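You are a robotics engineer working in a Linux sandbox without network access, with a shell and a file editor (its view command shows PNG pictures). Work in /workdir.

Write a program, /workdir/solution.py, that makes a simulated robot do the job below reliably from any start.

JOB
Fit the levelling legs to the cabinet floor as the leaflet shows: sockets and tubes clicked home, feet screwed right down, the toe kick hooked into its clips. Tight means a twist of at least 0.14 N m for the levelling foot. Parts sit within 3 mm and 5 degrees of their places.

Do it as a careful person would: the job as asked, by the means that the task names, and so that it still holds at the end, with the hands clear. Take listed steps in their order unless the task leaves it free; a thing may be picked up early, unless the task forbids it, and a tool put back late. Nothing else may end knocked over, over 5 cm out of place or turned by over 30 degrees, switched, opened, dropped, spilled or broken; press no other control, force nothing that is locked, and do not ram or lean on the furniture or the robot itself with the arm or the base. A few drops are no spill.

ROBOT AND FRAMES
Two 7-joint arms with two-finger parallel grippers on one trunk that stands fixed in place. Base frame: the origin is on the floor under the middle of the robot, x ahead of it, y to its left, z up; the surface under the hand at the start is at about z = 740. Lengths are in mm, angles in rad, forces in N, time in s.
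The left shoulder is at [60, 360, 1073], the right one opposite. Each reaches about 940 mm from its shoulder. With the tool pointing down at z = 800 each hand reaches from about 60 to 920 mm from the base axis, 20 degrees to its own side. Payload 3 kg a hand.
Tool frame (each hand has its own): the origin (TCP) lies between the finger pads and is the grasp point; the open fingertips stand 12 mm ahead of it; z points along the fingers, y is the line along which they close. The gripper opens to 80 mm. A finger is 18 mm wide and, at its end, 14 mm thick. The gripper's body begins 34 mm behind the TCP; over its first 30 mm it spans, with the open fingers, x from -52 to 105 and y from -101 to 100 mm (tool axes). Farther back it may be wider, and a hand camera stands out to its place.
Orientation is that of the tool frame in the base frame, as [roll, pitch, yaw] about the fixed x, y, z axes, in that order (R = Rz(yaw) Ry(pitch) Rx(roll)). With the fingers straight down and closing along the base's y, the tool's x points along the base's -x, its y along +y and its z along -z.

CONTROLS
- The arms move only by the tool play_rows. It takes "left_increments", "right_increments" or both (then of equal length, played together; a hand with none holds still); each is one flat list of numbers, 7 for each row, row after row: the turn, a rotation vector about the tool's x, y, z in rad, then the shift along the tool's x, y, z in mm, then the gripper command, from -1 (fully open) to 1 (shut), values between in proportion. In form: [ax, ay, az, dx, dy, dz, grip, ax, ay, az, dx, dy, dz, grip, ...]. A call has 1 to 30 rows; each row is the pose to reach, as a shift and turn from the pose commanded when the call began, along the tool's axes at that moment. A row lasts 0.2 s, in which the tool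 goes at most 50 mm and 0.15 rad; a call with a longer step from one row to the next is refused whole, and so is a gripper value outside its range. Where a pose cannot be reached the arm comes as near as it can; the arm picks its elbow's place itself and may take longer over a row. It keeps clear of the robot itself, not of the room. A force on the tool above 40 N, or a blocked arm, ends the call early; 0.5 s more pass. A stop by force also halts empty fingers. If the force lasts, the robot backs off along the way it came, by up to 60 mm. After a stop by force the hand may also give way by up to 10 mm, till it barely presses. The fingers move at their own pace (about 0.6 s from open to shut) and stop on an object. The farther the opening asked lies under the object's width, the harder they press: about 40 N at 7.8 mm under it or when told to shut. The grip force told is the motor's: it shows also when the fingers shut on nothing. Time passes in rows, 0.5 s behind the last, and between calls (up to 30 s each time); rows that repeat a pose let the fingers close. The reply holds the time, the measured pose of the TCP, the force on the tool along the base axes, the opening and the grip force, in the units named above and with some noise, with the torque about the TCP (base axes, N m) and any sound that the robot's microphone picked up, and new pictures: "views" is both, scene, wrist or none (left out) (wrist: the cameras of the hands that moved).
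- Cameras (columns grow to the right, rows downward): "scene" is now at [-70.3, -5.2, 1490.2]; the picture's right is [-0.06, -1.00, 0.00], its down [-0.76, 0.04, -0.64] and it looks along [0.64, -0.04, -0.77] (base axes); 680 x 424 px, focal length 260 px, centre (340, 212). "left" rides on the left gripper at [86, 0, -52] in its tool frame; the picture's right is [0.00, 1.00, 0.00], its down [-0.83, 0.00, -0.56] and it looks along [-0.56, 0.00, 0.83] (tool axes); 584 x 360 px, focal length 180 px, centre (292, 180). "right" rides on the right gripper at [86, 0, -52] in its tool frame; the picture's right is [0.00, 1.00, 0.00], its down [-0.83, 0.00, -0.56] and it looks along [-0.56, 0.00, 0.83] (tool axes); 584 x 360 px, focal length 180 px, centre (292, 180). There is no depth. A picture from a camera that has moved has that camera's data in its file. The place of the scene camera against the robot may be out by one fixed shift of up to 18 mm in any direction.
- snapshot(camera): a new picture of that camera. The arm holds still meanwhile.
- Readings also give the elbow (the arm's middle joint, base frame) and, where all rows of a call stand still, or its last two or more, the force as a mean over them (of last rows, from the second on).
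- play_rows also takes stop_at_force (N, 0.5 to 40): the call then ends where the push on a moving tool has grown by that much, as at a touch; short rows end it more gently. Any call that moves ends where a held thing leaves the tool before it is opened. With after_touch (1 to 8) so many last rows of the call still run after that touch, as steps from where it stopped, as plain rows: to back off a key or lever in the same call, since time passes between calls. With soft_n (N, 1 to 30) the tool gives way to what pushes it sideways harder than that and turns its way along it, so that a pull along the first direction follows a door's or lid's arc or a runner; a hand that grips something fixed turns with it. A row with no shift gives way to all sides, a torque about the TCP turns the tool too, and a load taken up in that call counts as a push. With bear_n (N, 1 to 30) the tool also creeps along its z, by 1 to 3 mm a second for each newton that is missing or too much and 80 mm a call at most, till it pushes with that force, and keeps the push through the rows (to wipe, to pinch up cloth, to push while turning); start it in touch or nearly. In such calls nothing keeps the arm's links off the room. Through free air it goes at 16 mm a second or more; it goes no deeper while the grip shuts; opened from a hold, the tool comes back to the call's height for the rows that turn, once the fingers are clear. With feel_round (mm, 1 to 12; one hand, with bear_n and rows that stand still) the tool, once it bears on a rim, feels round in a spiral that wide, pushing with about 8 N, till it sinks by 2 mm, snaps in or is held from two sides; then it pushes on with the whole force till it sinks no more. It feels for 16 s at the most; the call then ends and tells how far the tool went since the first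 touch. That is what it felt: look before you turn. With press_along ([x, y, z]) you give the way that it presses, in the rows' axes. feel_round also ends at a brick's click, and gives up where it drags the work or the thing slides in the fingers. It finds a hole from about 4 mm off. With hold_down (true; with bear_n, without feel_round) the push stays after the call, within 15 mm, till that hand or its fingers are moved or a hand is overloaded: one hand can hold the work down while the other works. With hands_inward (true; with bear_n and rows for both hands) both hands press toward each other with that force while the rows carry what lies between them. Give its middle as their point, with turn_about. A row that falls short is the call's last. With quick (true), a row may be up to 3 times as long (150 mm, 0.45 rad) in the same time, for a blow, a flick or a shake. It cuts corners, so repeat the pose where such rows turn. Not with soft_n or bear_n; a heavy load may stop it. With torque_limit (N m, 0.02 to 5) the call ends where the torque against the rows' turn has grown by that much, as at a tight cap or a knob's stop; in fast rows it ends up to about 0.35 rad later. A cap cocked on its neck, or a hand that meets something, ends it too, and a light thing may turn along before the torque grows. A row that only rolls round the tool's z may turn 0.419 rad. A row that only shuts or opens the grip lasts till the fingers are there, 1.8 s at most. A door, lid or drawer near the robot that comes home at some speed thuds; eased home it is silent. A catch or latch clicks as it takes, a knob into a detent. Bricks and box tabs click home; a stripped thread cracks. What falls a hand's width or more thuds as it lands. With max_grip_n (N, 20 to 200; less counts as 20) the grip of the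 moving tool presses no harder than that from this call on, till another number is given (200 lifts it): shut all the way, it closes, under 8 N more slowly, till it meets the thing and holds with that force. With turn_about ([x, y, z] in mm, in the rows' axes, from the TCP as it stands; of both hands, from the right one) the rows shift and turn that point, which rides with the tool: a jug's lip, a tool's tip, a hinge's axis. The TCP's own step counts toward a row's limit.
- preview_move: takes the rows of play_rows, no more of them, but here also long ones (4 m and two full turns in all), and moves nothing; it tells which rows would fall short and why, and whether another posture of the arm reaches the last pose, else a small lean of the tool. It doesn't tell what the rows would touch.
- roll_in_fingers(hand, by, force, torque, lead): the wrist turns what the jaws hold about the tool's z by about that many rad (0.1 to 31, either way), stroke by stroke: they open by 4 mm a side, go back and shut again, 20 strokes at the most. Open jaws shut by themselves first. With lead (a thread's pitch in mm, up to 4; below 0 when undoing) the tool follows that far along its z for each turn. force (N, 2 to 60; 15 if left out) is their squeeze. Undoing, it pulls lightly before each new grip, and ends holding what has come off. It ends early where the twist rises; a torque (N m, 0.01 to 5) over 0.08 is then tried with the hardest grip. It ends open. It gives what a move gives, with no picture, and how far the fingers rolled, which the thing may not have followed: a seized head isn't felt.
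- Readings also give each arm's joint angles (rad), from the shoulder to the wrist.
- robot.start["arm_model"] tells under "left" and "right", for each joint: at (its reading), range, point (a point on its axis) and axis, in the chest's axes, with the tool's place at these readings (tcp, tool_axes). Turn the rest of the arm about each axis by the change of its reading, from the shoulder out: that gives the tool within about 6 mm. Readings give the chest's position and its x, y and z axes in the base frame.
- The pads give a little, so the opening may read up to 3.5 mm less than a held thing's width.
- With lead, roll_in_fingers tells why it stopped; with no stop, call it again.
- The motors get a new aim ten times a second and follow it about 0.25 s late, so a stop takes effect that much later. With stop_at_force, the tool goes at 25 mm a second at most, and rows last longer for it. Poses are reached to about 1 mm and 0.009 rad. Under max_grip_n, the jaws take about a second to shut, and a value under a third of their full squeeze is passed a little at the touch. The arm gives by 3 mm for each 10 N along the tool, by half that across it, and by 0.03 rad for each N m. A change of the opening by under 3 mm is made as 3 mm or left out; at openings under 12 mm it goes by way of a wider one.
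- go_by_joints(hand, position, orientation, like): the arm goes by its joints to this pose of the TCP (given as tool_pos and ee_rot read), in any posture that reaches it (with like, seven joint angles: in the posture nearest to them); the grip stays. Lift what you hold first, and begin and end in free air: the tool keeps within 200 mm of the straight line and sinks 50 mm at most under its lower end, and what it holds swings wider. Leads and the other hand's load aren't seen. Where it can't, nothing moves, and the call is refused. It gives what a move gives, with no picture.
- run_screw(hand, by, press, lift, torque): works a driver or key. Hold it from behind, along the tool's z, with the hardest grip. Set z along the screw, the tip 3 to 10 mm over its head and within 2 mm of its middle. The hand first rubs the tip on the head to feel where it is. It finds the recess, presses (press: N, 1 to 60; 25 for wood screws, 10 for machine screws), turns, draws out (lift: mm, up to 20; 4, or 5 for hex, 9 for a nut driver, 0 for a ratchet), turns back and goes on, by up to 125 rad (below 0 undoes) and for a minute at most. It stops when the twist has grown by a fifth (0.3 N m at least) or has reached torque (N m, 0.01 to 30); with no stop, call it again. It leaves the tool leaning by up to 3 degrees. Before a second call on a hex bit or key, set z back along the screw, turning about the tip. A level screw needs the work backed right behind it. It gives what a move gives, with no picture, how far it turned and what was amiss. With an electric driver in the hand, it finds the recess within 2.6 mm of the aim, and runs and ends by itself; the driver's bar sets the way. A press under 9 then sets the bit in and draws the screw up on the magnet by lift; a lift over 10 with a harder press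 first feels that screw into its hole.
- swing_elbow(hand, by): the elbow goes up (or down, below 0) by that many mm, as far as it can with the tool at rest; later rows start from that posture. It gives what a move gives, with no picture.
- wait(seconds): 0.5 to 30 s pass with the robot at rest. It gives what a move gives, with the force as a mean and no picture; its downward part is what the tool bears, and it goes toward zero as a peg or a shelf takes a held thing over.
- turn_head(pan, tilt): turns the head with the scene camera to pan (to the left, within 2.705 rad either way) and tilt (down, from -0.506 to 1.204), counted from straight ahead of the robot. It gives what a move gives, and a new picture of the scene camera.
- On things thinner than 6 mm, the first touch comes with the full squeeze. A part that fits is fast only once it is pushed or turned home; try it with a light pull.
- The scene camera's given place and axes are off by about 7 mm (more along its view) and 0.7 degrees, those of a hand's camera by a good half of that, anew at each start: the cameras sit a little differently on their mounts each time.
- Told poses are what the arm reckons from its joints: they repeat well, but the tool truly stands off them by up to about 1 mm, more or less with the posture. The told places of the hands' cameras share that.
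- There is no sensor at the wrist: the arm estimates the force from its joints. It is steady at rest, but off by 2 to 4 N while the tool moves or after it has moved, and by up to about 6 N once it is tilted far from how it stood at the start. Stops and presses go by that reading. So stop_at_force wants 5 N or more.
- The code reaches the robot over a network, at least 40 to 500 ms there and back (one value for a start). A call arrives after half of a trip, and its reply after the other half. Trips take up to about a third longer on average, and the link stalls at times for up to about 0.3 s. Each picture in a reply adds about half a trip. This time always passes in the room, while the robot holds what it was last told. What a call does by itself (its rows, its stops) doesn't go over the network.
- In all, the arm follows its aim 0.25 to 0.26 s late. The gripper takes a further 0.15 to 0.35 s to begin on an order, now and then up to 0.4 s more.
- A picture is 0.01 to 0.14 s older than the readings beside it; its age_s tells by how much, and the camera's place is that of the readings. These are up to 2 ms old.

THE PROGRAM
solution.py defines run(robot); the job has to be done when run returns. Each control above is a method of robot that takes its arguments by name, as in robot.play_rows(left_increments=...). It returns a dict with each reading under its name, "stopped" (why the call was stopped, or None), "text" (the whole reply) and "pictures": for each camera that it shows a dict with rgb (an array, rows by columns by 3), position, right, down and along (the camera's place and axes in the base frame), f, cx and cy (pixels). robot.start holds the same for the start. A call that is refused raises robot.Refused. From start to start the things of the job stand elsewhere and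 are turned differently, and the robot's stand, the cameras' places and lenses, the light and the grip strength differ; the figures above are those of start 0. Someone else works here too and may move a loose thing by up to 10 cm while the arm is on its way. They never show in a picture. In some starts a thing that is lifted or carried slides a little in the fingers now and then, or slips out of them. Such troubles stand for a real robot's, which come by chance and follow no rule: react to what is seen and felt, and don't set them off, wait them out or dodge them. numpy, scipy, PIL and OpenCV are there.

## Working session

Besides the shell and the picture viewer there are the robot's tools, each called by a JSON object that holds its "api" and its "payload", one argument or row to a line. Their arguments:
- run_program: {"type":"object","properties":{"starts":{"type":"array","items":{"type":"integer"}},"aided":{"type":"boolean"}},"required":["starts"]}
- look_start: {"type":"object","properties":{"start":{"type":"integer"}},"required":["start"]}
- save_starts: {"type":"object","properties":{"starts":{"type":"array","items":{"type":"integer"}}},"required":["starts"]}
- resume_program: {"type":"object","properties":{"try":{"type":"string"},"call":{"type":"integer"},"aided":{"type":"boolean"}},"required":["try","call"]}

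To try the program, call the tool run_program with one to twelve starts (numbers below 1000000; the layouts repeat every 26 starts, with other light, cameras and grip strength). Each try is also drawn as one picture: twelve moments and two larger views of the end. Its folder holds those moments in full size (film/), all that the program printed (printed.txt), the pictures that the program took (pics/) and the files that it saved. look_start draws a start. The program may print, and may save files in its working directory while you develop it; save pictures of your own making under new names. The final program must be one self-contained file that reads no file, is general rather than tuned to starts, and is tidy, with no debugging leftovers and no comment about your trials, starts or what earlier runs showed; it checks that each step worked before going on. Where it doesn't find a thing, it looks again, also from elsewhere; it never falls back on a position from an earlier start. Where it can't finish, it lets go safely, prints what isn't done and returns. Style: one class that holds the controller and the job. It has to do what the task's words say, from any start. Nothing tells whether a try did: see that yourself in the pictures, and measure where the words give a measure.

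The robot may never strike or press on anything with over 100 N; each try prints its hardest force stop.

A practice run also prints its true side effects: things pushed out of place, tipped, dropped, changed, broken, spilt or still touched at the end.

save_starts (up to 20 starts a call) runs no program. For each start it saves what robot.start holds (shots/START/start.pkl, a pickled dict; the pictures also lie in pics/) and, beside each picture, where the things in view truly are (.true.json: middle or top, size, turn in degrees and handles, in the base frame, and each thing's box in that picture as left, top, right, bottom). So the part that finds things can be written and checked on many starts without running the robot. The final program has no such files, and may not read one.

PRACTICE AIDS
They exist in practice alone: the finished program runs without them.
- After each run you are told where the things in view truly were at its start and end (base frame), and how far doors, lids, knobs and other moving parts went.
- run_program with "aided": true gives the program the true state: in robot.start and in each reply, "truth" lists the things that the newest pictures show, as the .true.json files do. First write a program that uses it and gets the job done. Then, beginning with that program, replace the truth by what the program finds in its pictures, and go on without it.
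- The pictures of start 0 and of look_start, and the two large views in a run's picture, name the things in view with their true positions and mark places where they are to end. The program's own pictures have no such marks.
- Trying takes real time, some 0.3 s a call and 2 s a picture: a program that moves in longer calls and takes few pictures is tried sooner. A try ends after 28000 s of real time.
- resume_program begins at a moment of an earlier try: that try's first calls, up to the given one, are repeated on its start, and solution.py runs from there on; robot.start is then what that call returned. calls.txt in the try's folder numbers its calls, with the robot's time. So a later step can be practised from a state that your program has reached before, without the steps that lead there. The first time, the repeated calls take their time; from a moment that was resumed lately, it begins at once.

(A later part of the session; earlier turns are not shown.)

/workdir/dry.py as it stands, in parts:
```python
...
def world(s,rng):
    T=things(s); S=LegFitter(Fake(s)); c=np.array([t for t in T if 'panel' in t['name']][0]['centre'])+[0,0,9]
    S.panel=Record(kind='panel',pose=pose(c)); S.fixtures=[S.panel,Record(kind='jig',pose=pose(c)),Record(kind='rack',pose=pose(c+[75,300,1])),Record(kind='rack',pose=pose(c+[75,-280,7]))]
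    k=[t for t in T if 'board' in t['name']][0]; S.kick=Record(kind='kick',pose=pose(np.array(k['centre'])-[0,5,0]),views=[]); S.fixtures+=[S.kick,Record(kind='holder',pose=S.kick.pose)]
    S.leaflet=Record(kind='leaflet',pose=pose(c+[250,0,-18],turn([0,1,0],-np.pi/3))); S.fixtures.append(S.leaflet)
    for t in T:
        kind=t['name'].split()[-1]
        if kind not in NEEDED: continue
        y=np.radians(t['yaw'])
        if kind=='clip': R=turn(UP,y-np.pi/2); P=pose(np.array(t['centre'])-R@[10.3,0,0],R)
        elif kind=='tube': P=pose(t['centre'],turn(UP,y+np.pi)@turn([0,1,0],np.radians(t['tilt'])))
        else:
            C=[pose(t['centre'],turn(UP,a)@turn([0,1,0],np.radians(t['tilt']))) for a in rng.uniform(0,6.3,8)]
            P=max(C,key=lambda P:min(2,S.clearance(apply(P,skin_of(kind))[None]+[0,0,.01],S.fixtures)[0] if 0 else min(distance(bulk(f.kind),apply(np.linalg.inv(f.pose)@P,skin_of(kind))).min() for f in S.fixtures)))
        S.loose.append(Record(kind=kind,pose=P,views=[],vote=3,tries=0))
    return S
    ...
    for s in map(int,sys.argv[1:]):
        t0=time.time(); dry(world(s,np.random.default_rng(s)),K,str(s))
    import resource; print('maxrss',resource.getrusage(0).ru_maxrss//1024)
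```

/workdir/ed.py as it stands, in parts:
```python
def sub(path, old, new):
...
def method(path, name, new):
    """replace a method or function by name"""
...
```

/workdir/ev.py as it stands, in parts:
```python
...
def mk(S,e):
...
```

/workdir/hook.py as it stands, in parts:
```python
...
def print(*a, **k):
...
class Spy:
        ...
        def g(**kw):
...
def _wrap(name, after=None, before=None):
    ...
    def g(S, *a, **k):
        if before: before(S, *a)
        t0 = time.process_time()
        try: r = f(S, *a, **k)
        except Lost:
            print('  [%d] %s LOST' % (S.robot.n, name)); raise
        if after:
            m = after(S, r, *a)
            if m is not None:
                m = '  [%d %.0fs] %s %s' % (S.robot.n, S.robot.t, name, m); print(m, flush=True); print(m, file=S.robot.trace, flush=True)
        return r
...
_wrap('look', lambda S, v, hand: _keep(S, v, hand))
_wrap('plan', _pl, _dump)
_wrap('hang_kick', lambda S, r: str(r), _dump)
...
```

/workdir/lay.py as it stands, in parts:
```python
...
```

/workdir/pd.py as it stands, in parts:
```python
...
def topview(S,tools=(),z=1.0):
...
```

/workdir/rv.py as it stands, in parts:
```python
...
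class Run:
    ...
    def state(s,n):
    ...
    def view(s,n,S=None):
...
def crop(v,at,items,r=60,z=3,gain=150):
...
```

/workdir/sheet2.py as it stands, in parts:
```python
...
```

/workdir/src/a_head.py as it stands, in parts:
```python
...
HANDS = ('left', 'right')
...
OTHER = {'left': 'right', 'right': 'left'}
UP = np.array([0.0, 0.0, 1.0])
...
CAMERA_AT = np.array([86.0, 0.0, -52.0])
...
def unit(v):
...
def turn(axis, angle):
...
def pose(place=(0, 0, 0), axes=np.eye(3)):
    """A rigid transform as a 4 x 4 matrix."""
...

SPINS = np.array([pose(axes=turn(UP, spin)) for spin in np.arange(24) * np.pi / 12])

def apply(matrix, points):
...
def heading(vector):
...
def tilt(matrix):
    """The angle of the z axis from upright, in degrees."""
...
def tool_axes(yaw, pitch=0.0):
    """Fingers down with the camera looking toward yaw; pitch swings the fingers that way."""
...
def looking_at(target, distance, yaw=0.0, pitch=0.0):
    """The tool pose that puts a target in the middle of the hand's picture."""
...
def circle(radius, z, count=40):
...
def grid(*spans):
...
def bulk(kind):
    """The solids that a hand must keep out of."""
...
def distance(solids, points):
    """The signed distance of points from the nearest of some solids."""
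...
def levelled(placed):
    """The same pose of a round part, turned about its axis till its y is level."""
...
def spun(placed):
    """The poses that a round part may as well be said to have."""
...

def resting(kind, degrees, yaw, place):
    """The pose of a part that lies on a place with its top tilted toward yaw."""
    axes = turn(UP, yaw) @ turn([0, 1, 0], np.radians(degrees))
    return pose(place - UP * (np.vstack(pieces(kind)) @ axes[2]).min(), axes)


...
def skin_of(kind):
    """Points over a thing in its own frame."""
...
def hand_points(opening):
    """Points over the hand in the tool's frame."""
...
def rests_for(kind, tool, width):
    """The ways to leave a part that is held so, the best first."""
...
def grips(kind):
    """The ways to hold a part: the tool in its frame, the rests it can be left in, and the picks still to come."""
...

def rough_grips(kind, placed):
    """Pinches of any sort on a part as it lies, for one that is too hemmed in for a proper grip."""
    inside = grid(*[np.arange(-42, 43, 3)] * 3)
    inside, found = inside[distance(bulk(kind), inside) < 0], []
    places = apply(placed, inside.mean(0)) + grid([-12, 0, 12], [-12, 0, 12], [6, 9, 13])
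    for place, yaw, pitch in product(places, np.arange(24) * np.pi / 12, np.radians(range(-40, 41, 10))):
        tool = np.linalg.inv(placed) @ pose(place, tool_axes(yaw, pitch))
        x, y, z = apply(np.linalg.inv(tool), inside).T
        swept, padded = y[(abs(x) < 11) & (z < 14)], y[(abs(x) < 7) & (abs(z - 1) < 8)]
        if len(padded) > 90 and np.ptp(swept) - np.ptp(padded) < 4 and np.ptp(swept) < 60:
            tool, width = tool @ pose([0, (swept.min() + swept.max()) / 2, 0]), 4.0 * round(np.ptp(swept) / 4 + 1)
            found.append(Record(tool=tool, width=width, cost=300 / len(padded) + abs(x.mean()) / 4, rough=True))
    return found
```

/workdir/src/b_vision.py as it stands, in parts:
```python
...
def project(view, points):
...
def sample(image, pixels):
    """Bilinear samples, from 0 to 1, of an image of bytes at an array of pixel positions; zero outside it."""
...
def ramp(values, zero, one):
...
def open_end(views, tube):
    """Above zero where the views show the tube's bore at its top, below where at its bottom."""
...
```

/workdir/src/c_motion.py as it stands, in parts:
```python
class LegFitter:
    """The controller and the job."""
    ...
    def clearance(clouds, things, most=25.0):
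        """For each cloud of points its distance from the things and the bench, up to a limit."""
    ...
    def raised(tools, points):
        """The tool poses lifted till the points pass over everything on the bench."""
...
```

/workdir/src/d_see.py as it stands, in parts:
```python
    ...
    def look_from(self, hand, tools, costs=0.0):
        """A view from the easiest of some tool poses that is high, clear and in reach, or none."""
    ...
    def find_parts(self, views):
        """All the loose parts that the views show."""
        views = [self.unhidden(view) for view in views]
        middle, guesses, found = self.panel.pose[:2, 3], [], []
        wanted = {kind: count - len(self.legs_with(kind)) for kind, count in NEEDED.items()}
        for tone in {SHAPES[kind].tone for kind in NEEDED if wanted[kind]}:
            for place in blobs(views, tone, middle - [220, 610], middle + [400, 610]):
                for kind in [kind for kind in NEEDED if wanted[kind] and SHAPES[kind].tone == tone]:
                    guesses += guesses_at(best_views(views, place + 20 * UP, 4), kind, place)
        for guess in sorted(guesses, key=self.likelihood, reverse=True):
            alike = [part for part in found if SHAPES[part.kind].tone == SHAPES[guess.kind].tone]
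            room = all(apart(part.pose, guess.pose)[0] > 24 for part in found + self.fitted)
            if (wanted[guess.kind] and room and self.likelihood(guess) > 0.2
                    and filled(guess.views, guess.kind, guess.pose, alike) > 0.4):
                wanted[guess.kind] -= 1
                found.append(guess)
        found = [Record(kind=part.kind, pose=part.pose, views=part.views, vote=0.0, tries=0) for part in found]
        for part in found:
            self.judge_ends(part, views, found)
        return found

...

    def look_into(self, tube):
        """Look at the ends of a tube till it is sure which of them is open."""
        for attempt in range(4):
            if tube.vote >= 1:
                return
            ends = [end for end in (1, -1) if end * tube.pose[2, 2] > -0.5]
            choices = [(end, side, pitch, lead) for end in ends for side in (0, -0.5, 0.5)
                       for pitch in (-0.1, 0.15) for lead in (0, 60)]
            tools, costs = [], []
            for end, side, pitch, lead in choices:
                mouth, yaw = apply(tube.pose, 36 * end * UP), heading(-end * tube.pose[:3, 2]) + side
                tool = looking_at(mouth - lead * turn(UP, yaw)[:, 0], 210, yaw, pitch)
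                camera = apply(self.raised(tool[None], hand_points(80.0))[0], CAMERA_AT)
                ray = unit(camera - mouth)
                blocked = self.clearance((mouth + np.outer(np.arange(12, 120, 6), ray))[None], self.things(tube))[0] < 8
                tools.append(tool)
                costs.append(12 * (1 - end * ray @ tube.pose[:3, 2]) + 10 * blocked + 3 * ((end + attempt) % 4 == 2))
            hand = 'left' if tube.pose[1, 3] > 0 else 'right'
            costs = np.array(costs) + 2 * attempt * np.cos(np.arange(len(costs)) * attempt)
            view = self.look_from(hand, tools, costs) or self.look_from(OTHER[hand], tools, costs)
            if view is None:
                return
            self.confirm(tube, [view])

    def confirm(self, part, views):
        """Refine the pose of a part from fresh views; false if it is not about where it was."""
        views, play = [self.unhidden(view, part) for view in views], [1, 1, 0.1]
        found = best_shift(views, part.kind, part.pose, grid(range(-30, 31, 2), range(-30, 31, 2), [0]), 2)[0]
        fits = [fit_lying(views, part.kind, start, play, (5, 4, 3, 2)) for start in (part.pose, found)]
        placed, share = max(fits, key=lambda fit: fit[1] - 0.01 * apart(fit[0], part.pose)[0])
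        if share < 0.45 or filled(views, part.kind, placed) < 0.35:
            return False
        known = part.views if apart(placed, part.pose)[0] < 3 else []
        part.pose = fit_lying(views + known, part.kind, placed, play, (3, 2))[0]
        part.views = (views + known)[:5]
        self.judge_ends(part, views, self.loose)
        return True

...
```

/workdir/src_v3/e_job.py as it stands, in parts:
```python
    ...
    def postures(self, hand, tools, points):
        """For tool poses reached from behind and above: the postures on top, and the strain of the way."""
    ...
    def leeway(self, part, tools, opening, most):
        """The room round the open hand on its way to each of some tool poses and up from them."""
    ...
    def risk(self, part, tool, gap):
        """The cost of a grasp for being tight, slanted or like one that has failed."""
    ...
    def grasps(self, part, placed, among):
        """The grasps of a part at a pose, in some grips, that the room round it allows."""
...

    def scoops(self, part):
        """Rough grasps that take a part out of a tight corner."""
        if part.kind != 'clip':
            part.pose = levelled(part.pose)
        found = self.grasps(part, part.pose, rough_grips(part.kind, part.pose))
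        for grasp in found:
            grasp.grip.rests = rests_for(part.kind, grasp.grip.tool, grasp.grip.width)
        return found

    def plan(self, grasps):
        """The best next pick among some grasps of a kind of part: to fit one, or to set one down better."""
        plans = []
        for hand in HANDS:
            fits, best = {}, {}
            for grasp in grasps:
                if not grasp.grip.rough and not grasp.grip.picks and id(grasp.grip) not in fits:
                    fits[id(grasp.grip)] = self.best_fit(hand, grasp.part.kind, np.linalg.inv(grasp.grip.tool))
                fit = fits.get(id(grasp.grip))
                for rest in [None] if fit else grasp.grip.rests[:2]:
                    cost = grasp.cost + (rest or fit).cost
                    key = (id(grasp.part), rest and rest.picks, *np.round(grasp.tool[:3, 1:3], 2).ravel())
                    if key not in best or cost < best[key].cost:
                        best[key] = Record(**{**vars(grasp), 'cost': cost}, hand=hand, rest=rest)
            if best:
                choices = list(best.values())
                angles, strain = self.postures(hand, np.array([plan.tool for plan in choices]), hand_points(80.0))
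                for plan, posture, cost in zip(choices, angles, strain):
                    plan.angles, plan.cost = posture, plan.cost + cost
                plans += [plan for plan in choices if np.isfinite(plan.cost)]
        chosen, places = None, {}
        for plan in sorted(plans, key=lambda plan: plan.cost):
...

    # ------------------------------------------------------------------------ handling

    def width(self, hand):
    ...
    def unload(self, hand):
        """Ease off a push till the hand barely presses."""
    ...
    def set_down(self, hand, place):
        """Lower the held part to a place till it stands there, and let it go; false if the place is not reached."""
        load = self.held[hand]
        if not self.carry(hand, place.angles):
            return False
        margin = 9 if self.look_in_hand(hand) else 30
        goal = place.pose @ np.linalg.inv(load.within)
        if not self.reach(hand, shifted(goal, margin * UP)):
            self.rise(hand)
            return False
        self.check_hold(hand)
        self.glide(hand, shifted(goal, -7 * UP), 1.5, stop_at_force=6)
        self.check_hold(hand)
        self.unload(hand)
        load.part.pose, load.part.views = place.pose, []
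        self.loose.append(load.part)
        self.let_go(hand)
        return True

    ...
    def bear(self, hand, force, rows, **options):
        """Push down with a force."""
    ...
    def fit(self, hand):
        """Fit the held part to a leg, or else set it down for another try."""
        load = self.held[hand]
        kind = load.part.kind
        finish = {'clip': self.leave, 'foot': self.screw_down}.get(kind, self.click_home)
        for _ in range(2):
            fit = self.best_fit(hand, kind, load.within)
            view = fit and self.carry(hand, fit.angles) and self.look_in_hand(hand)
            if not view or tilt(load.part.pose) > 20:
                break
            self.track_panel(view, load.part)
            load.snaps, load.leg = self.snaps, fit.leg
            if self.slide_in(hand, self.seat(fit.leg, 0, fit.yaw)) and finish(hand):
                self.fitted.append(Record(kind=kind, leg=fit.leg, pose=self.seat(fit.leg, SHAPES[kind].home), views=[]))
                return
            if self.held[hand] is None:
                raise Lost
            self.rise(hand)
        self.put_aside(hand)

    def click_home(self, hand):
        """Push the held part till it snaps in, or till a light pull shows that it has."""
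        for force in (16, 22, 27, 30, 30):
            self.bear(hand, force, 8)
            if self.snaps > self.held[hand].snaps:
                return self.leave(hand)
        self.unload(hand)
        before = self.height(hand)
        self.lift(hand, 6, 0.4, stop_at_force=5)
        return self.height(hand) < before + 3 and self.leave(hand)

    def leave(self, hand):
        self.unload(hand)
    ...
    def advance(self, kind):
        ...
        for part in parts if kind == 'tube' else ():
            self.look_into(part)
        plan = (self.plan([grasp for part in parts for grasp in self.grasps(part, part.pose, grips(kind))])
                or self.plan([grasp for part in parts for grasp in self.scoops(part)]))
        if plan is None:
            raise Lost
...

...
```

```bash
cd /workdir && cat > t1.py <<'E'
from rv import *
R=Run('runs/017_start13'); ims=[]
for st,at in((255,[541,77,754]),(273,[631,-165,793]),(320,[543,-110,793])):
    S=R.state(st); p=min(S.loose,key=lambda p:np.linalg.norm(p.pose[:3,3]-at))
    ns=[n for n in R.V if (st<n<st+8) or (st==255 and n<=168)]
    for n in ns:
        v=R.view(n,S); e=open_end([v],p.pose)
        if abs(e)>0 or n>st:
            print(st,n,round(e,2),round(np.linalg.norm(v.place-p.pose[:3,3])))
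            if len(ims)<16: ims.append(crop(v,p.pose[:3,3],[('tube',p.pose)],r=45,z=4,gain=400))
ims+=[np.zeros_like(ims[0])]*(-len(ims)%4)
cv2.imwrite('tmp/o.png',np.vstack([np.hstack(ims[i:i+4]) for i in range(0,len(ims),4)])[...,::-1])
E
python3 t1.py
```

```text
255 7 0.5 311
255 11 0.71 416
255 17 1.0 454
255 33 0.41 279
255 35 0.02 252
255 41 0.91 356
255 49 -1.0 363
255 52 0.22 307
255 84 0.92 363
255 145 0.17 369
255 166 -0.02 348
255 258 0.0 233
255 260 0.0 131
273 276 -1.0 170
273 278 -1.0 144
320 323 -1.0 171
320 325 -1.0 145
```

View /workdir/tmp/o.png

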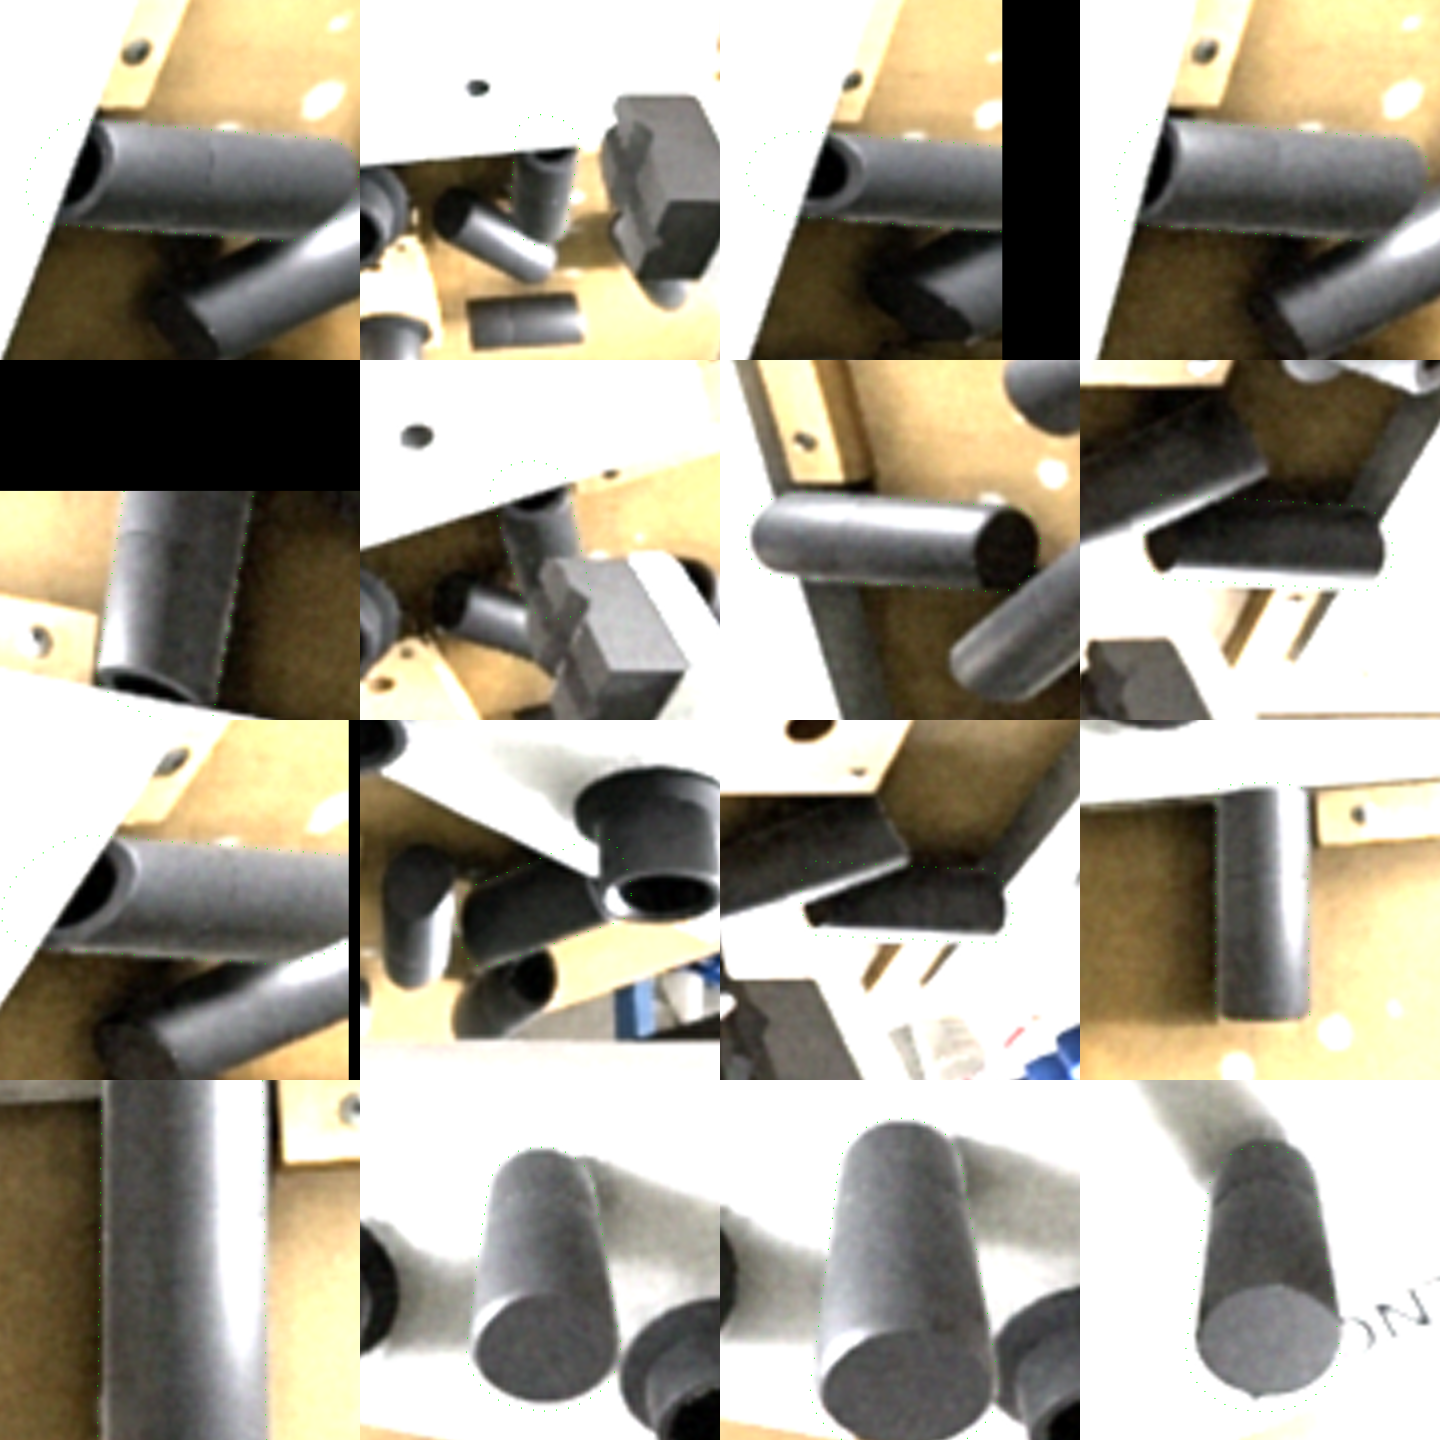

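```bash
cd /workdir && python3 - <<'E'
from ed import *
method('b','open_end','''
def bore_shows(view, mouth):
    """Above zero where the view shows a dark bore in a tube's end, below where it shows the end closed."""
    rim = project(view, apply(mouth, circle(12, 0, 24)))
    if unit(view.place - mouth[:3, 3]) @ mouth[:3, 2] < 0.25 or sample(view.visible, rim).min() < 0.99:
        return 0.0
    core = project(view, apply(mouth, np.vstack([circle(radius, 0, 12) for radius in (2, 4, 6)])))
    depth = (np.median(sample(view.rgb, rim)) + 0.005) / (np.percentile(sample(view.rgb, core), 30) + 0.005)
    size = min(cv2.minAreaRect(rim.astype(np.float32))[1])
    return (ramp(size, 7, 12) + ramp(size, 16, 24)) * np.clip(2 * np.log(depth / 2.6), -1, 1.5)
''')
sub('a','''def resting(kind''','''def mouths(tube):
    """The poses of a tube's open end and of its closed one, with z pointing outward."""
    return tube @ pose(36 * UP), tube @ OVER @ pose(36 * UP)


def resting(kind''')
sub('a','''SPINS = np.array''','''OVER = pose(axes=turn([0, 1, 0], np.pi))
SPINS = np.array''')
method('d','judge_ends','''
    def in_sight(self, mouth, camera, things):
        """Whether nothing stands between a camera and the middle of a tube's end."""
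        points = apply(mouth, circle(7, 1, 6))
        rays = points + np.arange(2, 150, 4)[:, None, None] * unit(camera - points)
        return self.clearance(rays.reshape(1, -1, 3), things)[0] > 0

    def judge_ends(self, part, views, things):
        """Turn a tube's pose so that its z points to the end which the views show to be open."""
        if part.kind == 'tube':
            things = [thing for thing in things if thing is not part]
            for view, (mouth, sign) in product(views, zip(mouths(part.pose), (1, -1))):
                shown = bore_shows(view, mouth)
                part.vote += sign * shown if shown and self.in_sight(mouth, view.place, things) else 0
            if part.vote < 0:
                part.pose = part.pose @ OVER
            part.vote = min(abs(part.vote), 1.9)
''')
sub('d','self.judge_ends(part, views, found)','self.judge_ends(part, views, self.fixtures + self.fitted + found)')
sub('d','self.judge_ends(part, views, self.loose)','self.judge_ends(part, views, self.things())')
method('d','look_into','''
    def look_into(self, tube):
        """Look at the ends of a tube, from a new place each time, till it is sure which of them is open."""
        while tube.vote < 1 and len(tube.seen_from) < 4:
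            tools, costs = [], []
            for mouth, side, pitch, lead in product(mouths(tube.pose), (0, -0.5, 0.5), (-0.1, 0.15), (0, 60)):
                yaw = heading(-mouth[:3, 2]) + side
                tool = looking_at(mouth[:3, 3] - lead * turn(UP, yaw)[:, 0], 210, yaw, pitch)
                camera = apply(self.raised(tool[None], hand_points(80.0))[0], CAMERA_AT)
                again = sum(ramp(np.linalg.norm(camera - place), 150, 0) for place in tube.seen_from)
                hidden = not self.in_sight(mouth, camera, self.things(tube))
                tools.append(tool)
                costs.append(12 * (1 - unit(camera - mouth[:3, 3]) @ mouth[:3, 2]) + 20 * hidden + 6 * again)
            hand = 'left' if tube.pose[1, 3] > 0 else 'right'
            view = self.look_from(hand, tools, costs) or self.look_from(OTHER[hand], tools, costs)
            if view is None:
                return
            tube.seen_from.append(view.place)
            self.confirm(tube, [view])
''')
sub('d','vote=0.0, tries=0) for part in found]','vote=0.0, seen_from=[], tries=0)\n                 for part in found]')
method('e','click_home','''
    def click_home(self, hand):
        """Push the held part harder and harder till it is heard to snap in."""
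        load = self.held[hand]
        for force in (16, 22, 27, 30, 30):
            self.bear(hand, force, 8)
            if self.snaps > load.snaps:
                return self.leave(hand)
        self.unload(hand)
        load.part.vote = 0.0
        return False
''')
sub('e',"load.part.pose, load.part.views = place.pose, []","load.part.pose, load.part.views, load.part.seen_from = place.pose, [], []")
E
cat ev.py
```

```text
# offline evaluation: ev.py confirm|hand|survey [NAME=value ...]
import os; os.environ['OMP_NUM_THREADS']=os.environ['OPENBLAS_NUM_THREADS']='1'
import pickle,time,sys,glob,re,copy,multiprocessing as mp
SRC=os.environ.get('SRC','src')
exec(''.join(open(SRC+'/%s.py'%n).read() for n in('a_head','b_vision','c_motion','d_see','e_job')))
cv2.setNumThreads(1); np.set_printoptions(precision=1,suppress=True,linewidth=190)
for a in sys.argv[2:]: exec(a)
ONLY=os.environ.get('ONLY','')
def tc(kind,p): return apply(p,[10.3,0,0]) if kind=='clip' else apply(p,[0,5,0]) if kind=='kick' else p[:3,3]
def mk(S,e):
    d=S.offset[e['hand']]-e['offset']
    return S.develop(Record(hand=e['hand'],told=shifted(e['told'],d),f=e['f'],centre=e['centre'],tool=shifted(e['tool'],d),width=e['width'],raw=cv2.imdecode(e['jpg'],1),n=e['n']))
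def job(path):
    cases,V=pickle.load(open(path,'rb')); out=[]; run=os.path.basename(path)[:-4]; rng=np.random.default_rng(1); mode=sys.argv[1]
    for c in cases:
        if c['type']!=mode.rstrip('-+'): continue
        S=c['state']; vs=[mk(S,V[k]) for k in c['views']]
        if c['type']=='survey':
            S.find_kick(vs); F=S.find_parts(vs); res=[]
            T=[t for t in c['truth'] if t['name'].split()[-1] in NEEDED and all(np.linalg.norm(tc(p.kind,p.pose)-t['centre'])>6 for p in S.fitted) and t['centre'][2]>700]
            for p in F:
                t=min([t for t in T if t['name'].endswith(p.kind)] or [dict(centre=np.zeros(3),tilt=0)],key=lambda t:np.linalg.norm(tc(p.kind,p.pose)-t['centre']))
                e=np.linalg.norm(tc(p.kind,p.pose)-t['centre']+[0,0,1.5]); dt=abs(tilt(p.pose)-t['tilt']); dt=min(dt,abs(180-tilt(p.pose)-t['tilt'])) if p.kind=='tube' else dt
                res.append((p.kind,e,dt)); 
            miss=[(t['name'].split()[-1],t['centre'],t['tilt']) for t in T if all(np.linalg.norm(tc(p.kind,p.pose)-t['centre'])>8 or not t['name'].endswith(p.kind) for p in F)]
            out.append((run,c['n'],res,miss,S.kick is not None)); continue
        kind=c['kind']; t=c['truth']
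        if c['type']=='confirm':
            part=min([p for p in S.things() if p.kind==kind],key=lambda p:apart(p.pose,c['pose'])[0]); keep=part.pose,getattr(part,'vote',0); part.views=[]
            there=np.linalg.norm(tc(kind,part.pose)-t['centre'])<10 and min(abs(tilt(part.pose)-t['tilt']),abs(180-tilt(part.pose)-t['tilt']))<15
            if mode[-1]=='-':
                a=rng.uniform(0,7); part.pose=shifted(part.pose,rng.uniform(25,70)*np.array([np.cos(a),np.sin(a),0])); there=False
            if mode[-1]=='+':
                a=rng.uniform(0,7); part.pose=shifted(part.pose,rng.uniform(4,10)*np.array([np.cos(a),np.sin(a),0]))
            ok=S.confirm(part,vs); P=part.pose; part.pose,part.vote=keep; part.views=[]
            if mode[-1]=='-': t=min([t for t in V[c['n']]['truth'] if t['name'].endswith(kind if kind!='kick' else 'board')],key=lambda t:np.linalg.norm(tc(kind,P)-t['centre']))
        else:
            v=vs[0]; S.look=lambda hand:v; nom=c['nominal']; there=True
            if mode[-1]=='+': nom=pose([rng.uniform(-5,5),0,rng.uniform(-5,5)],turn([0,1,0],rng.uniform(-.2,.2)*(kind!='kick')))@nom
            S.held={v.hand:Record(part=Record(kind=kind),within=nom)}; ok=S.look_in_hand(v.hand) is not None; P=v.tool@S.held[v.hand].within; del S.look
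        dt=tilt(P)-t['tilt']; dt=min(dt,180-tilt(P)-t['tilt'],key=abs) if kind=='tube' else dt
        out.append((run,c['n'],kind,len(vs),there,ok,tc(kind,P)-t['centre'],dt))
    return out
if __name__=='__main__':
    t0=time.time()
    with mp.Pool(2) as pool: O=sum(pool.map(job,[p for p in sorted(glob.glob('tmp/set/*.pkl')) if re.search(ONLY,p)],1),[])
    if sys.argv[1]=='survey':
        A=[r for o in O for r in o[2]]; print('parts',len(A),'bad',sum(r[1]>5 or r[2]>10 for r in A),'missed',sum(len(o[3]) for o in O),'rms %.2f'%np.sqrt(np.mean([r[1]**2 for r in A if r[1]<5])),'no kick',sum(not o[4] for o in O))
        for o in O:
            bad=['%s e%.0f dt%.0f'%r for r in o[2] if r[1]>5 or r[2]>10]
            if bad or o[3]: print(' ',o[0][4:],o[1],bad,o[3])
    else:
        for run in {o[0] for o in O}:
            E=[o[6] for o in O if o[0]==run and o[4] and o[5]]; m=np.median(E,0) if E else np.array([0,0,-1.5])
            for o in O:
                if o[0]==run: o[6][:]-=m
        for kind in ('socket','tube','clip','foot','kick'):
          for nv in (1,2):
            K=[o for o in O if o[2]==kind and o[3]==nv]; G=[o for o in K if o[4] and o[5]]
            if K: print(kind,nv,'n',len(K),'rejected',[(o[0][9:],o[1]) for o in K if o[4] and not o[5]][:8],'false',[(o[0][9:],o[1]) for o in K if not o[4] and o[5] and (np.linalg.norm(o[6])>5 or abs(o[7])>10)][:8],
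                'rms %.2f dt %.1f'%(np.sqrt(np.mean([o[6]@o[6] for o in G] or [0])),np.sqrt(np.mean([o[7]**2 for o in G] or [0]))),'big',['%s:%d %.0f/%.0f'%(o[0][9:],o[1],np.linalg.norm(o[6]),o[7]) for o in G if np.linalg.norm(o[6])>3.2 or abs(o[7])>4][:8])
    print('%.0fs'%(time.time()-t0))
```

```bash
cd /workdir && python3 - <<'E'
s=open('ev.py').read()
s=s.replace("res.append((p.kind,e,dt)); ","res.append((p.kind,e,dt)); V_.append(round(p.vote*(1 if t['tilt']<45 or np.cos(heading(p.pose[:3,2])-np.radians(t['yaw']))<0 else -1),1)) if p.kind=='tube' and e<8 else 0")
s=s.replace("F=S.find_parts(vs); res=[]","F=S.find_parts(vs); res=[]; V_=[]")
s=s.replace("out.append((run,c['n'],res,miss,S.kick is not None))","out.append((run,c['n'],res,miss,S.kick is not None,V_))")
s=s.replace("        for o in O:\n            bad=","        print('votes',[(o[0][9:],o[1],[float(v) for v in o[5] if v<1]) for o in O if any(v<1 for v in o[5])],sum(len(o[5]) for o in O))\n        for o in O:\n            bad=")
open('ev.py','w').write(s)
E
ls tmp/set; timeout 570 python3 ev.py survey
```

```text
013_start1.pkl
013_start25.pkl
013_start6.pkl
017_start13.pkl
017_start14.pkl
017_start2.pkl
017_start3.pkl
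017_start4.pkl
017_start5.pkl
017_start8.pkl
017_start9.pkl
parts 337 bad 1 missed 0 rms 1.67 no kick 0
votes [('1', 87, [0.2]), ('25', 50, [0.0, 0.0]), ('25', 87, [0.0, 0.9]), ('6', 49, [-0.0, -0.0]), ('13', 49, [0.0]), ('13', 383, [-0.0]), ('13', 420, [0.0]), ('13', 458, [0.0]), ('14', 50, [0.0, -0.0, 0.0]), ('2', 49, [-0.0, 0.0]), ('3', 50, [0.8, 0.0]), ('3', 319, [-1.9]), ('4', 47, [-0.0, 0.2]), ('4', 281, [0.0]), ('4', 311, [0.0]), ('4', 410, [0.0]), ('5', 49, [0.0, -0.0]), ('5', 179, [0.1, -0.0]), ('5', 247, [-0.0, 0.0]), ('8', 49, [0.0, -0.0, 0.0]), ('8', 398, [0.0]), ('8', 436, [0.0]), ('8', 474, [0.0]), ('9', 50, [0.0, 0.5, 0.0, 0.9]), ('9', 343, [0.0, -1.9]), ('9', 381, [0.0, -1.9]), ('9', 419, [0.0])] 84
  start6 263 ['tube e321 dt18'] []
111s
```

```bash
cd /workdir && cat > t1.py <<'E'
import sys; sys.argv=['ev.py','survey']
exec(open('ev.py').read().split("if __name__")[0])
from rv import draw,crop
ims=[]
for r,n in(('017_start3',319),('017_start9',343)):
    cases,V=pickle.load(open('tmp/set/%s.pkl'%r,'rb')); c=[c for c in cases if c['n']==n and c['type']=='survey'][0]; S=c['state']; vs=[mk(S,V[k]) for k in c['views']]
    F=S.find_parts(vs)
    for p in F:
        if p.kind=='tube' and p.vote>1:
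            t=min(c['truth'],key=lambda t:np.linalg.norm(p.pose[:3,3]-t['centre'])); print(r,p.pose[:3,3],np.degrees(heading(p.pose[:3,2])),tilt(p.pose),t)
            E=[(bore_shows(v,m)*s,v,m) for v in vs for m,s in zip(mouths(p.pose),(1,-1)) if bore_shows(v,m) and S.in_sight(m,v.place,S.fixtures+S.fitted)]
            print([round(e[0],1) for e in E])
            for e,v,m in sorted(E,key=lambda e:-abs(e[0]))[:2]: ims.append(crop(v,m[:3,3],[('tube',p.pose)],r=30,z=4,gain=400))
cv2.imwrite('tmp/o.png',np.hstack(ims)[...,::-1])
E
python3 t1.py
```

```text
017_start3 [577.93 301.43 754.44] -115.48491551264375 90.00000584200292 {'name': 'leg tube', 'centre': [577.0, 300.0, 755.0], 'size': [30.0, 30.0, 72.0], 'yaw': 65.0, 'tilt': 90, 'foot_top_z': [740.0, 770.0]}
[np.float64(1.5), np.float64(1.5), np.float64(1.5), np.float64(1.5)]
017_start3 [695.79 518.9  753.38] 52.20300310163554 90.00005652003402 {'name': 'leg tube', 'centre': [695.0, 517.0, 755.0], 'size': [30.0, 30.0, 72.0], 'yaw': 142.0, 'tilt': 90, 'foot_top_z': [734.0, 776.0]}
[np.float64(1.0), np.float64(1.0), np.float64(1.0)]
017_start9 [621.79  41.35 769.76] -91.23643481919149 89.3340651132334 {'name': 'leg tube', 'centre': [623.0, 41.0, 773.0], 'size': [30.0, 30.0, 72.0], 'yaw': 179.0, 'tilt': 90, 'foot_top_z': [755.0, 790.0]}
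[np.float64(1.3), np.float64(1.3), np.float64(1.5)]
```

View /workdir/tmp/o.png

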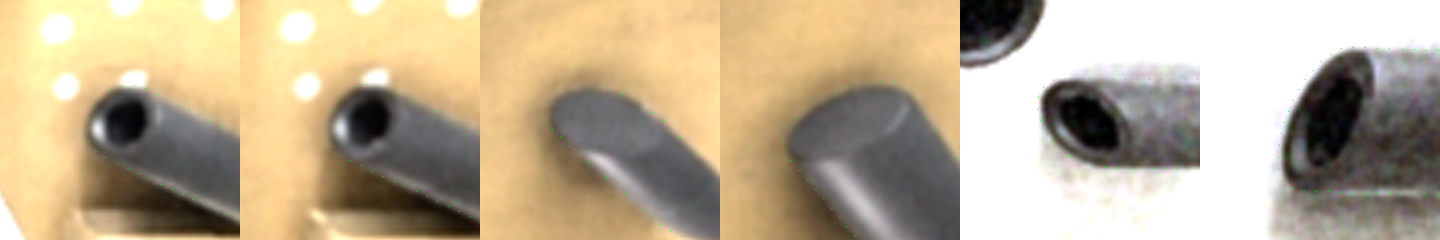

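```bash
cd /workdir && cat > st.py <<'E'
from pd import *
ims=[]
for a in sys.argv[1:]:
    S=LegFitter.__new__(LegFitter); vars(S).update(pickle.load(open('tmp/stuck/%s.pkl'%a,'rb'))); kind=a.split('_')[-1]; ims.append(topview(S,z=0.6)); print('==',a)
    for p in S.loose:
        if p.kind!=kind: continue
        for name,G in(('proper',S.grasps(p,p.pose,grips(kind))),('rough',S.scoops(p))):
            print(p.pose[:3,3],tilt(p.pose).round(),name,len(G),[ (h,int(np.isfinite(S.postures(h,np.array([g.tool for g in G]),hand_points(80.0))[1]).sum())) for h in HANDS if G], 'with rests',sum(bool(g.grip.rests) for g in G))
ims+=[np.zeros_like(ims[0])]*(len(ims)%2)
cv2.imwrite('tmp/o.png',np.vstack([np.hstack(ims[i:i+2]) for i in range(0,len(ims),2)])[:,:,::-1])
E
python3 st.py 19_foot 22_tube
```

```text
== 19_foot
[ 928. -211.  760.] 0.0 proper 0 [] with rests 0
[ 928. -211.  760.] 0.0 rough 0 [] with rests 0
== 22_tube
[586. 250. 755.] 90.0 proper 0 [] with rests 0
[586. 250. 755.] 90.0 rough 0 [] with rests 0
```

View /workdir/tmp/o.png

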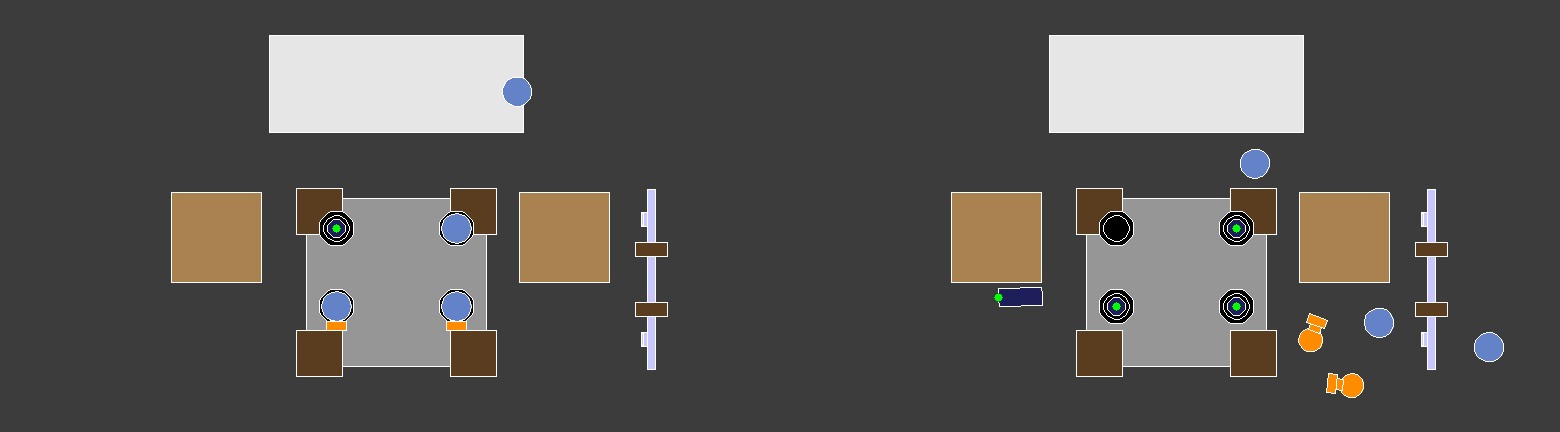

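```bash
cd /workdir && python3 - <<'E'
from ed import *
method('a','rough_grips','''
def rough_grips(kind, placed):
    """Pinches of any sort on a part as it lies, for one that is too hemmed in for a proper grip."""
    inside = grid(*[np.arange(-42, 43, 2)] * 3)
    inside, found = inside[distance(bulk(kind), inside) < 0], []
    places = apply(placed, inside.mean(0)) + grid([-12, -6, 0, 6, 12], [-12, -6, 0, 6, 12], [0])
    yaws = heading(placed[:3, 0 if kind == 'clip' else 2]) + np.arange(24) * np.pi / 12
    for yaw, pitch in product(yaws, np.radians(range(-40, 41, 10))):
        tools = np.linalg.inv(placed) @ pose(places[12], tool_axes(yaw, pitch))
        points = apply(np.linalg.inv(tools), inside)
        for ahead, higher in product((-12, -6, 0, 6, 12), (4, 7, 10, 13)):
            shift = tool_axes(yaw, pitch).T @ (ahead * turn(UP, yaw)[:, 0] + higher * UP)
            x, y, z = (points - shift).T
            swept, padded = y[(abs(x) < 11) & (z < 14)], y[(abs(x) < 7) & (abs(z - 1) < 8)]
            if len(padded) > 300 and np.ptp(swept) - np.ptp(padded) < 4 and np.ptp(swept) < 69:
                tool = tools @ pose(shift + [0, (swept.min() + swept.max()) / 2, 0])
                found.append(Record(tool=tool, width=4.0 * round(np.ptp(swept) / 4 + 0.8), rough=True,
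                                    cost=1000 / len(padded) + abs(x.mean()) / 4))
    return found
''')
sub('a','''    places = apply(placed, inside.mean(0)) + grid([-12, -6, 0, 6, 12], [-12, -6, 0, 6, 12], [0])
''','')
sub('a','''        tools = np.linalg.inv(placed) @ pose(places[12], tool_axes(yaw, pitch))
        points = apply(np.linalg.inv(tools), inside)
''','''        middle = np.linalg.inv(placed) @ pose(apply(placed, inside.mean(0)), tool_axes(yaw, pitch))
        points = apply(np.linalg.inv(middle), inside)
''')
sub('a','tool = tools @ pose(shift','tool = middle @ pose(shift')
method('e','grasps','''
    def grasps(self, part, placed, among, plays=(11, 24)):
        """The grasps of a part at a pose, in some grips and with some play in the fingers, that the room allows."""
        found = []
        for width, opening in {(grip.width, min(grip.width + play, 80)) for grip in among for play in plays}:
            choices = [(grip, frame @ grip.tool) for grip in among if grip.width == width
                       for frame in ([placed] if part.kind == 'clip' or grip.rough else spun(placed))]
            gaps = self.leeway(part, np.array([tool for _, tool in choices]), opening, (opening - width) / 2)
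            found += [Record(part=part, grip=grip, tool=tool, opening=opening, gap=gap, risk=self.risk(part, tool, gap))
                      for (grip, tool), gap in zip(choices, gaps) if gap > 2]
        return found
''')
method('e','scoops','''
    def scoops(self, part):
        """Rough or narrow grasps that take a part out of a tight corner."""
        found = self.grasps(part, part.pose, rough_grips(part.kind, part.pose), (5, 11, 20))
        for grasp in found:
            grasp.grip.rests = rests_for(part.kind, grasp.grip.tool, grasp.grip.width)
        return found + self.grasps(part, part.pose, grips(part.kind), (6,))
''')
sub('e',"cost = grasp.cost + (rest or fit).cost","cost = grasp.grip.cost + grasp.risk + (rest or fit).cost")
sub('e',"best[key] = Record(**{**vars(grasp), 'cost': cost}, hand=hand, rest=rest)","best[key] = Record(**vars(grasp), cost=cost, hand=hand, rest=rest)")
sub('e','''    # ------------------------------------------------------------------------ handling
''','''    def next_plan(self, parts):
        """The best next pick among some parts of a kind, by a proper grip unless that is risky."""
        plans = [self.plan([grasp for part in parts for grasp in self.grasps(part, part.pose, grips(part.kind))])]
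        if plans[0] is None or plans[0].risk > 8:
            plans.append(self.plan([grasp for part in parts for grasp in self.scoops(part)]))
        return min(filter(None, plans), key=lambda plan: plan.cost, default=None)

    # ------------------------------------------------------------------------ handling
''')
sub('e','''        plan = (self.plan([grasp for part in parts for grasp in self.grasps(part, part.pose, grips(kind))])
                or self.plan([grasp for part in parts for grasp in self.scoops(part)]))
''','''        plan = self.next_plan(parts)
''')
s=open('hook.py').read().replace("_wrap('plan', _pl, _dump)","_wrap('next_plan', _pl, _dump)").replace("% (S.robot.n, S.robot.t, name, m)","% (S.robot.n, S.robot.t, name.replace('next_', ''), m)")
open('hook.py','w').write(s)
E
grep -n "levelled(part.pose)" src/*; sed -n '/^def rests_for/,/^@cache/p' src/a_head.py
```

```text
def rests_for(kind, tool, width):
    """The ways to leave a part that is held so, the best first."""
    points, found = apply(tool, hand_points(width + 6)), []
    for (rest, picks), side in product(SHAPES[kind].rests.items(), (1, -1)):
        lying = resting(kind, side * rest, 0, np.zeros(3))
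        lean = 180 - tilt(lying @ tool)
        if lean < 66 and apply(lying, points)[:, 2].min() > 4 and (side > 0 or rest % 180):
            found.append(Record(pose=lying, picks=picks, cost=PICK_COST * picks + (lean / 40) ** 2))
    return sorted(found, key=lambda rest: rest.cost)


@cache
```

```bash
cd /workdir && python3 - <<'E'
from ed import *
sub('e','''        found = self.grasps(part, part.pose, rough_grips''','''        if part.kind != 'clip':
            part.pose = levelled(part.pose)
        found = self.grasps(part, part.pose, rough_grips''')
s=open('dry.py').read()
s=s.replace("c+[250,0,-18]","c+[250,40,-18]")
s=s.replace("    return S\ndef dry","""    if os.environ.get('NOISE'):
        for p in S.loose: p.pose=pose(p.pose[:3,3]+rng.normal(0,1.2,3)*[1,1,.6],turn(UP,rng.normal(0,.02))@p.pose[:3,:3])
    return S
def displace(S,p,rng):
    for _ in range(200):
        a=rng.uniform(0,7); P=pose(p.pose[:3,3]+rng.uniform(30,100)*np.array([np.cos(a),np.sin(a),0]),turn(UP,rng.uniform(0,7))@p.pose[:3,:3]); pts=apply(P,skin_of(p.kind))
        if p.pose[2,3]<765 and P[0,3]>S.panel.pose[0,3]-170 and abs(P[1,3]-S.panel.pose[1,3])<570 and min(distance(bulk(t.kind),apply(np.linalg.inv(t.pose),pts)).min() for t in S.things(p))>1: p.pose=P; return
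def dry""")
s=s.replace("dry(world(s,np.random.default_rng(s)),K,str(s))","""rng=np.random.default_rng(s); S=world(s%26,rng)
        if os.environ.get('MOVE'):
            for p in S.loose: displace(S,p,rng)
        dry(S,K,str(s))""")
s=s.replace("g[2-3]>","g[2]>")
open('dry.py','w').write(s)
E
export OMP_NUM_THREADS=1 OPENBLAS_NUM_THREADS=1 NOISE=1; (python3 dry.py 3 4 5 8 10 11 13 14 > tmp/d0.txt 2>&1 &) ; time timeout 570 python3 dry.py 15 16 19 20 21 22 24 0 1 > tmp/d1.txt 2>&1; sleep 10; cat tmp/d0.txt tmp/d1.txt
```

```text
3 clip r0/20g2>r0 (3 picks)
4 tube lROUGH7289/0g4>r89 (9 picks)
5 foot rROUGH5259/20g9>r59 (7 picks)
8 foot rROUGH4837/19g5>r0 (5 picks)
10 clip rROUGH640/20g5>r0 (3 picks)
11 tube rROUGH3689/30g9>r0 (7 picks)
13 tube rROUGH3689/30g8>r0 (10 picks)
14 clip rROUGH600/20g7>r0 (3 picks)
14 foot rROUGH5259/30g10>r59 (6 picks)
maxrss 227
15 tube lROUGH7289/0g4>r89 (11 picks)
16 tube lROUGH3689/0g5>r89 (10 picks)
19 foot NONE[[926.0, -212.0, 761.0]] (4 picks)
20 tube rROUGH7289/0g4>r89 (10 picks)
22 tube lROUGH7289/0g4>r89 (11 picks)
0 tube rROUGH3289/29g3>r0 (9 picks)
1 socket NONE[[937.0, 207.0, 759.0]] (4 picks)
maxrss 399
real	3m11.166s
user	3m5.566s
sys	0m4.252s
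```

```bash
cd /workdir && export OMP_NUM_THREADS=1 OPENBLAS_NUM_THREADS=1 MOVE=1; (timeout 560 python3 dry.py $(seq 26 2 77) > tmp/d0.txt 2>&1 &) ; timeout 560 python3 dry.py $(seq 27 2 77) > tmp/d1.txt 2>&1; sleep 10; grep -h NONE tmp/d0.txt tmp/d1.txt; tail -qn1 tmp/d0.txt tmp/d1.txt; cat tmp/d0.txt tmp/d1.txt | grep -c ROUGH
```

```text
42 foot NONE[[887.0, -25.0, 760.0]] (5 picks)
56 foot NONE[[984.0, -115.0, 760.0]] (5 picks)
29 clip NONE[[608.0, -343.0, 749.0]] (2 picks)
45 foot NONE[[953.0, -228.0, 760.0]] (5 picks)
71 foot NONE[[972.0, -255.0, 760.0]] (6 picks)
72 tube rROUGH7289/0g4>r89 (10 picks)
75 tube rROUGH7289/0g4>r89 (9 picks)
34
```

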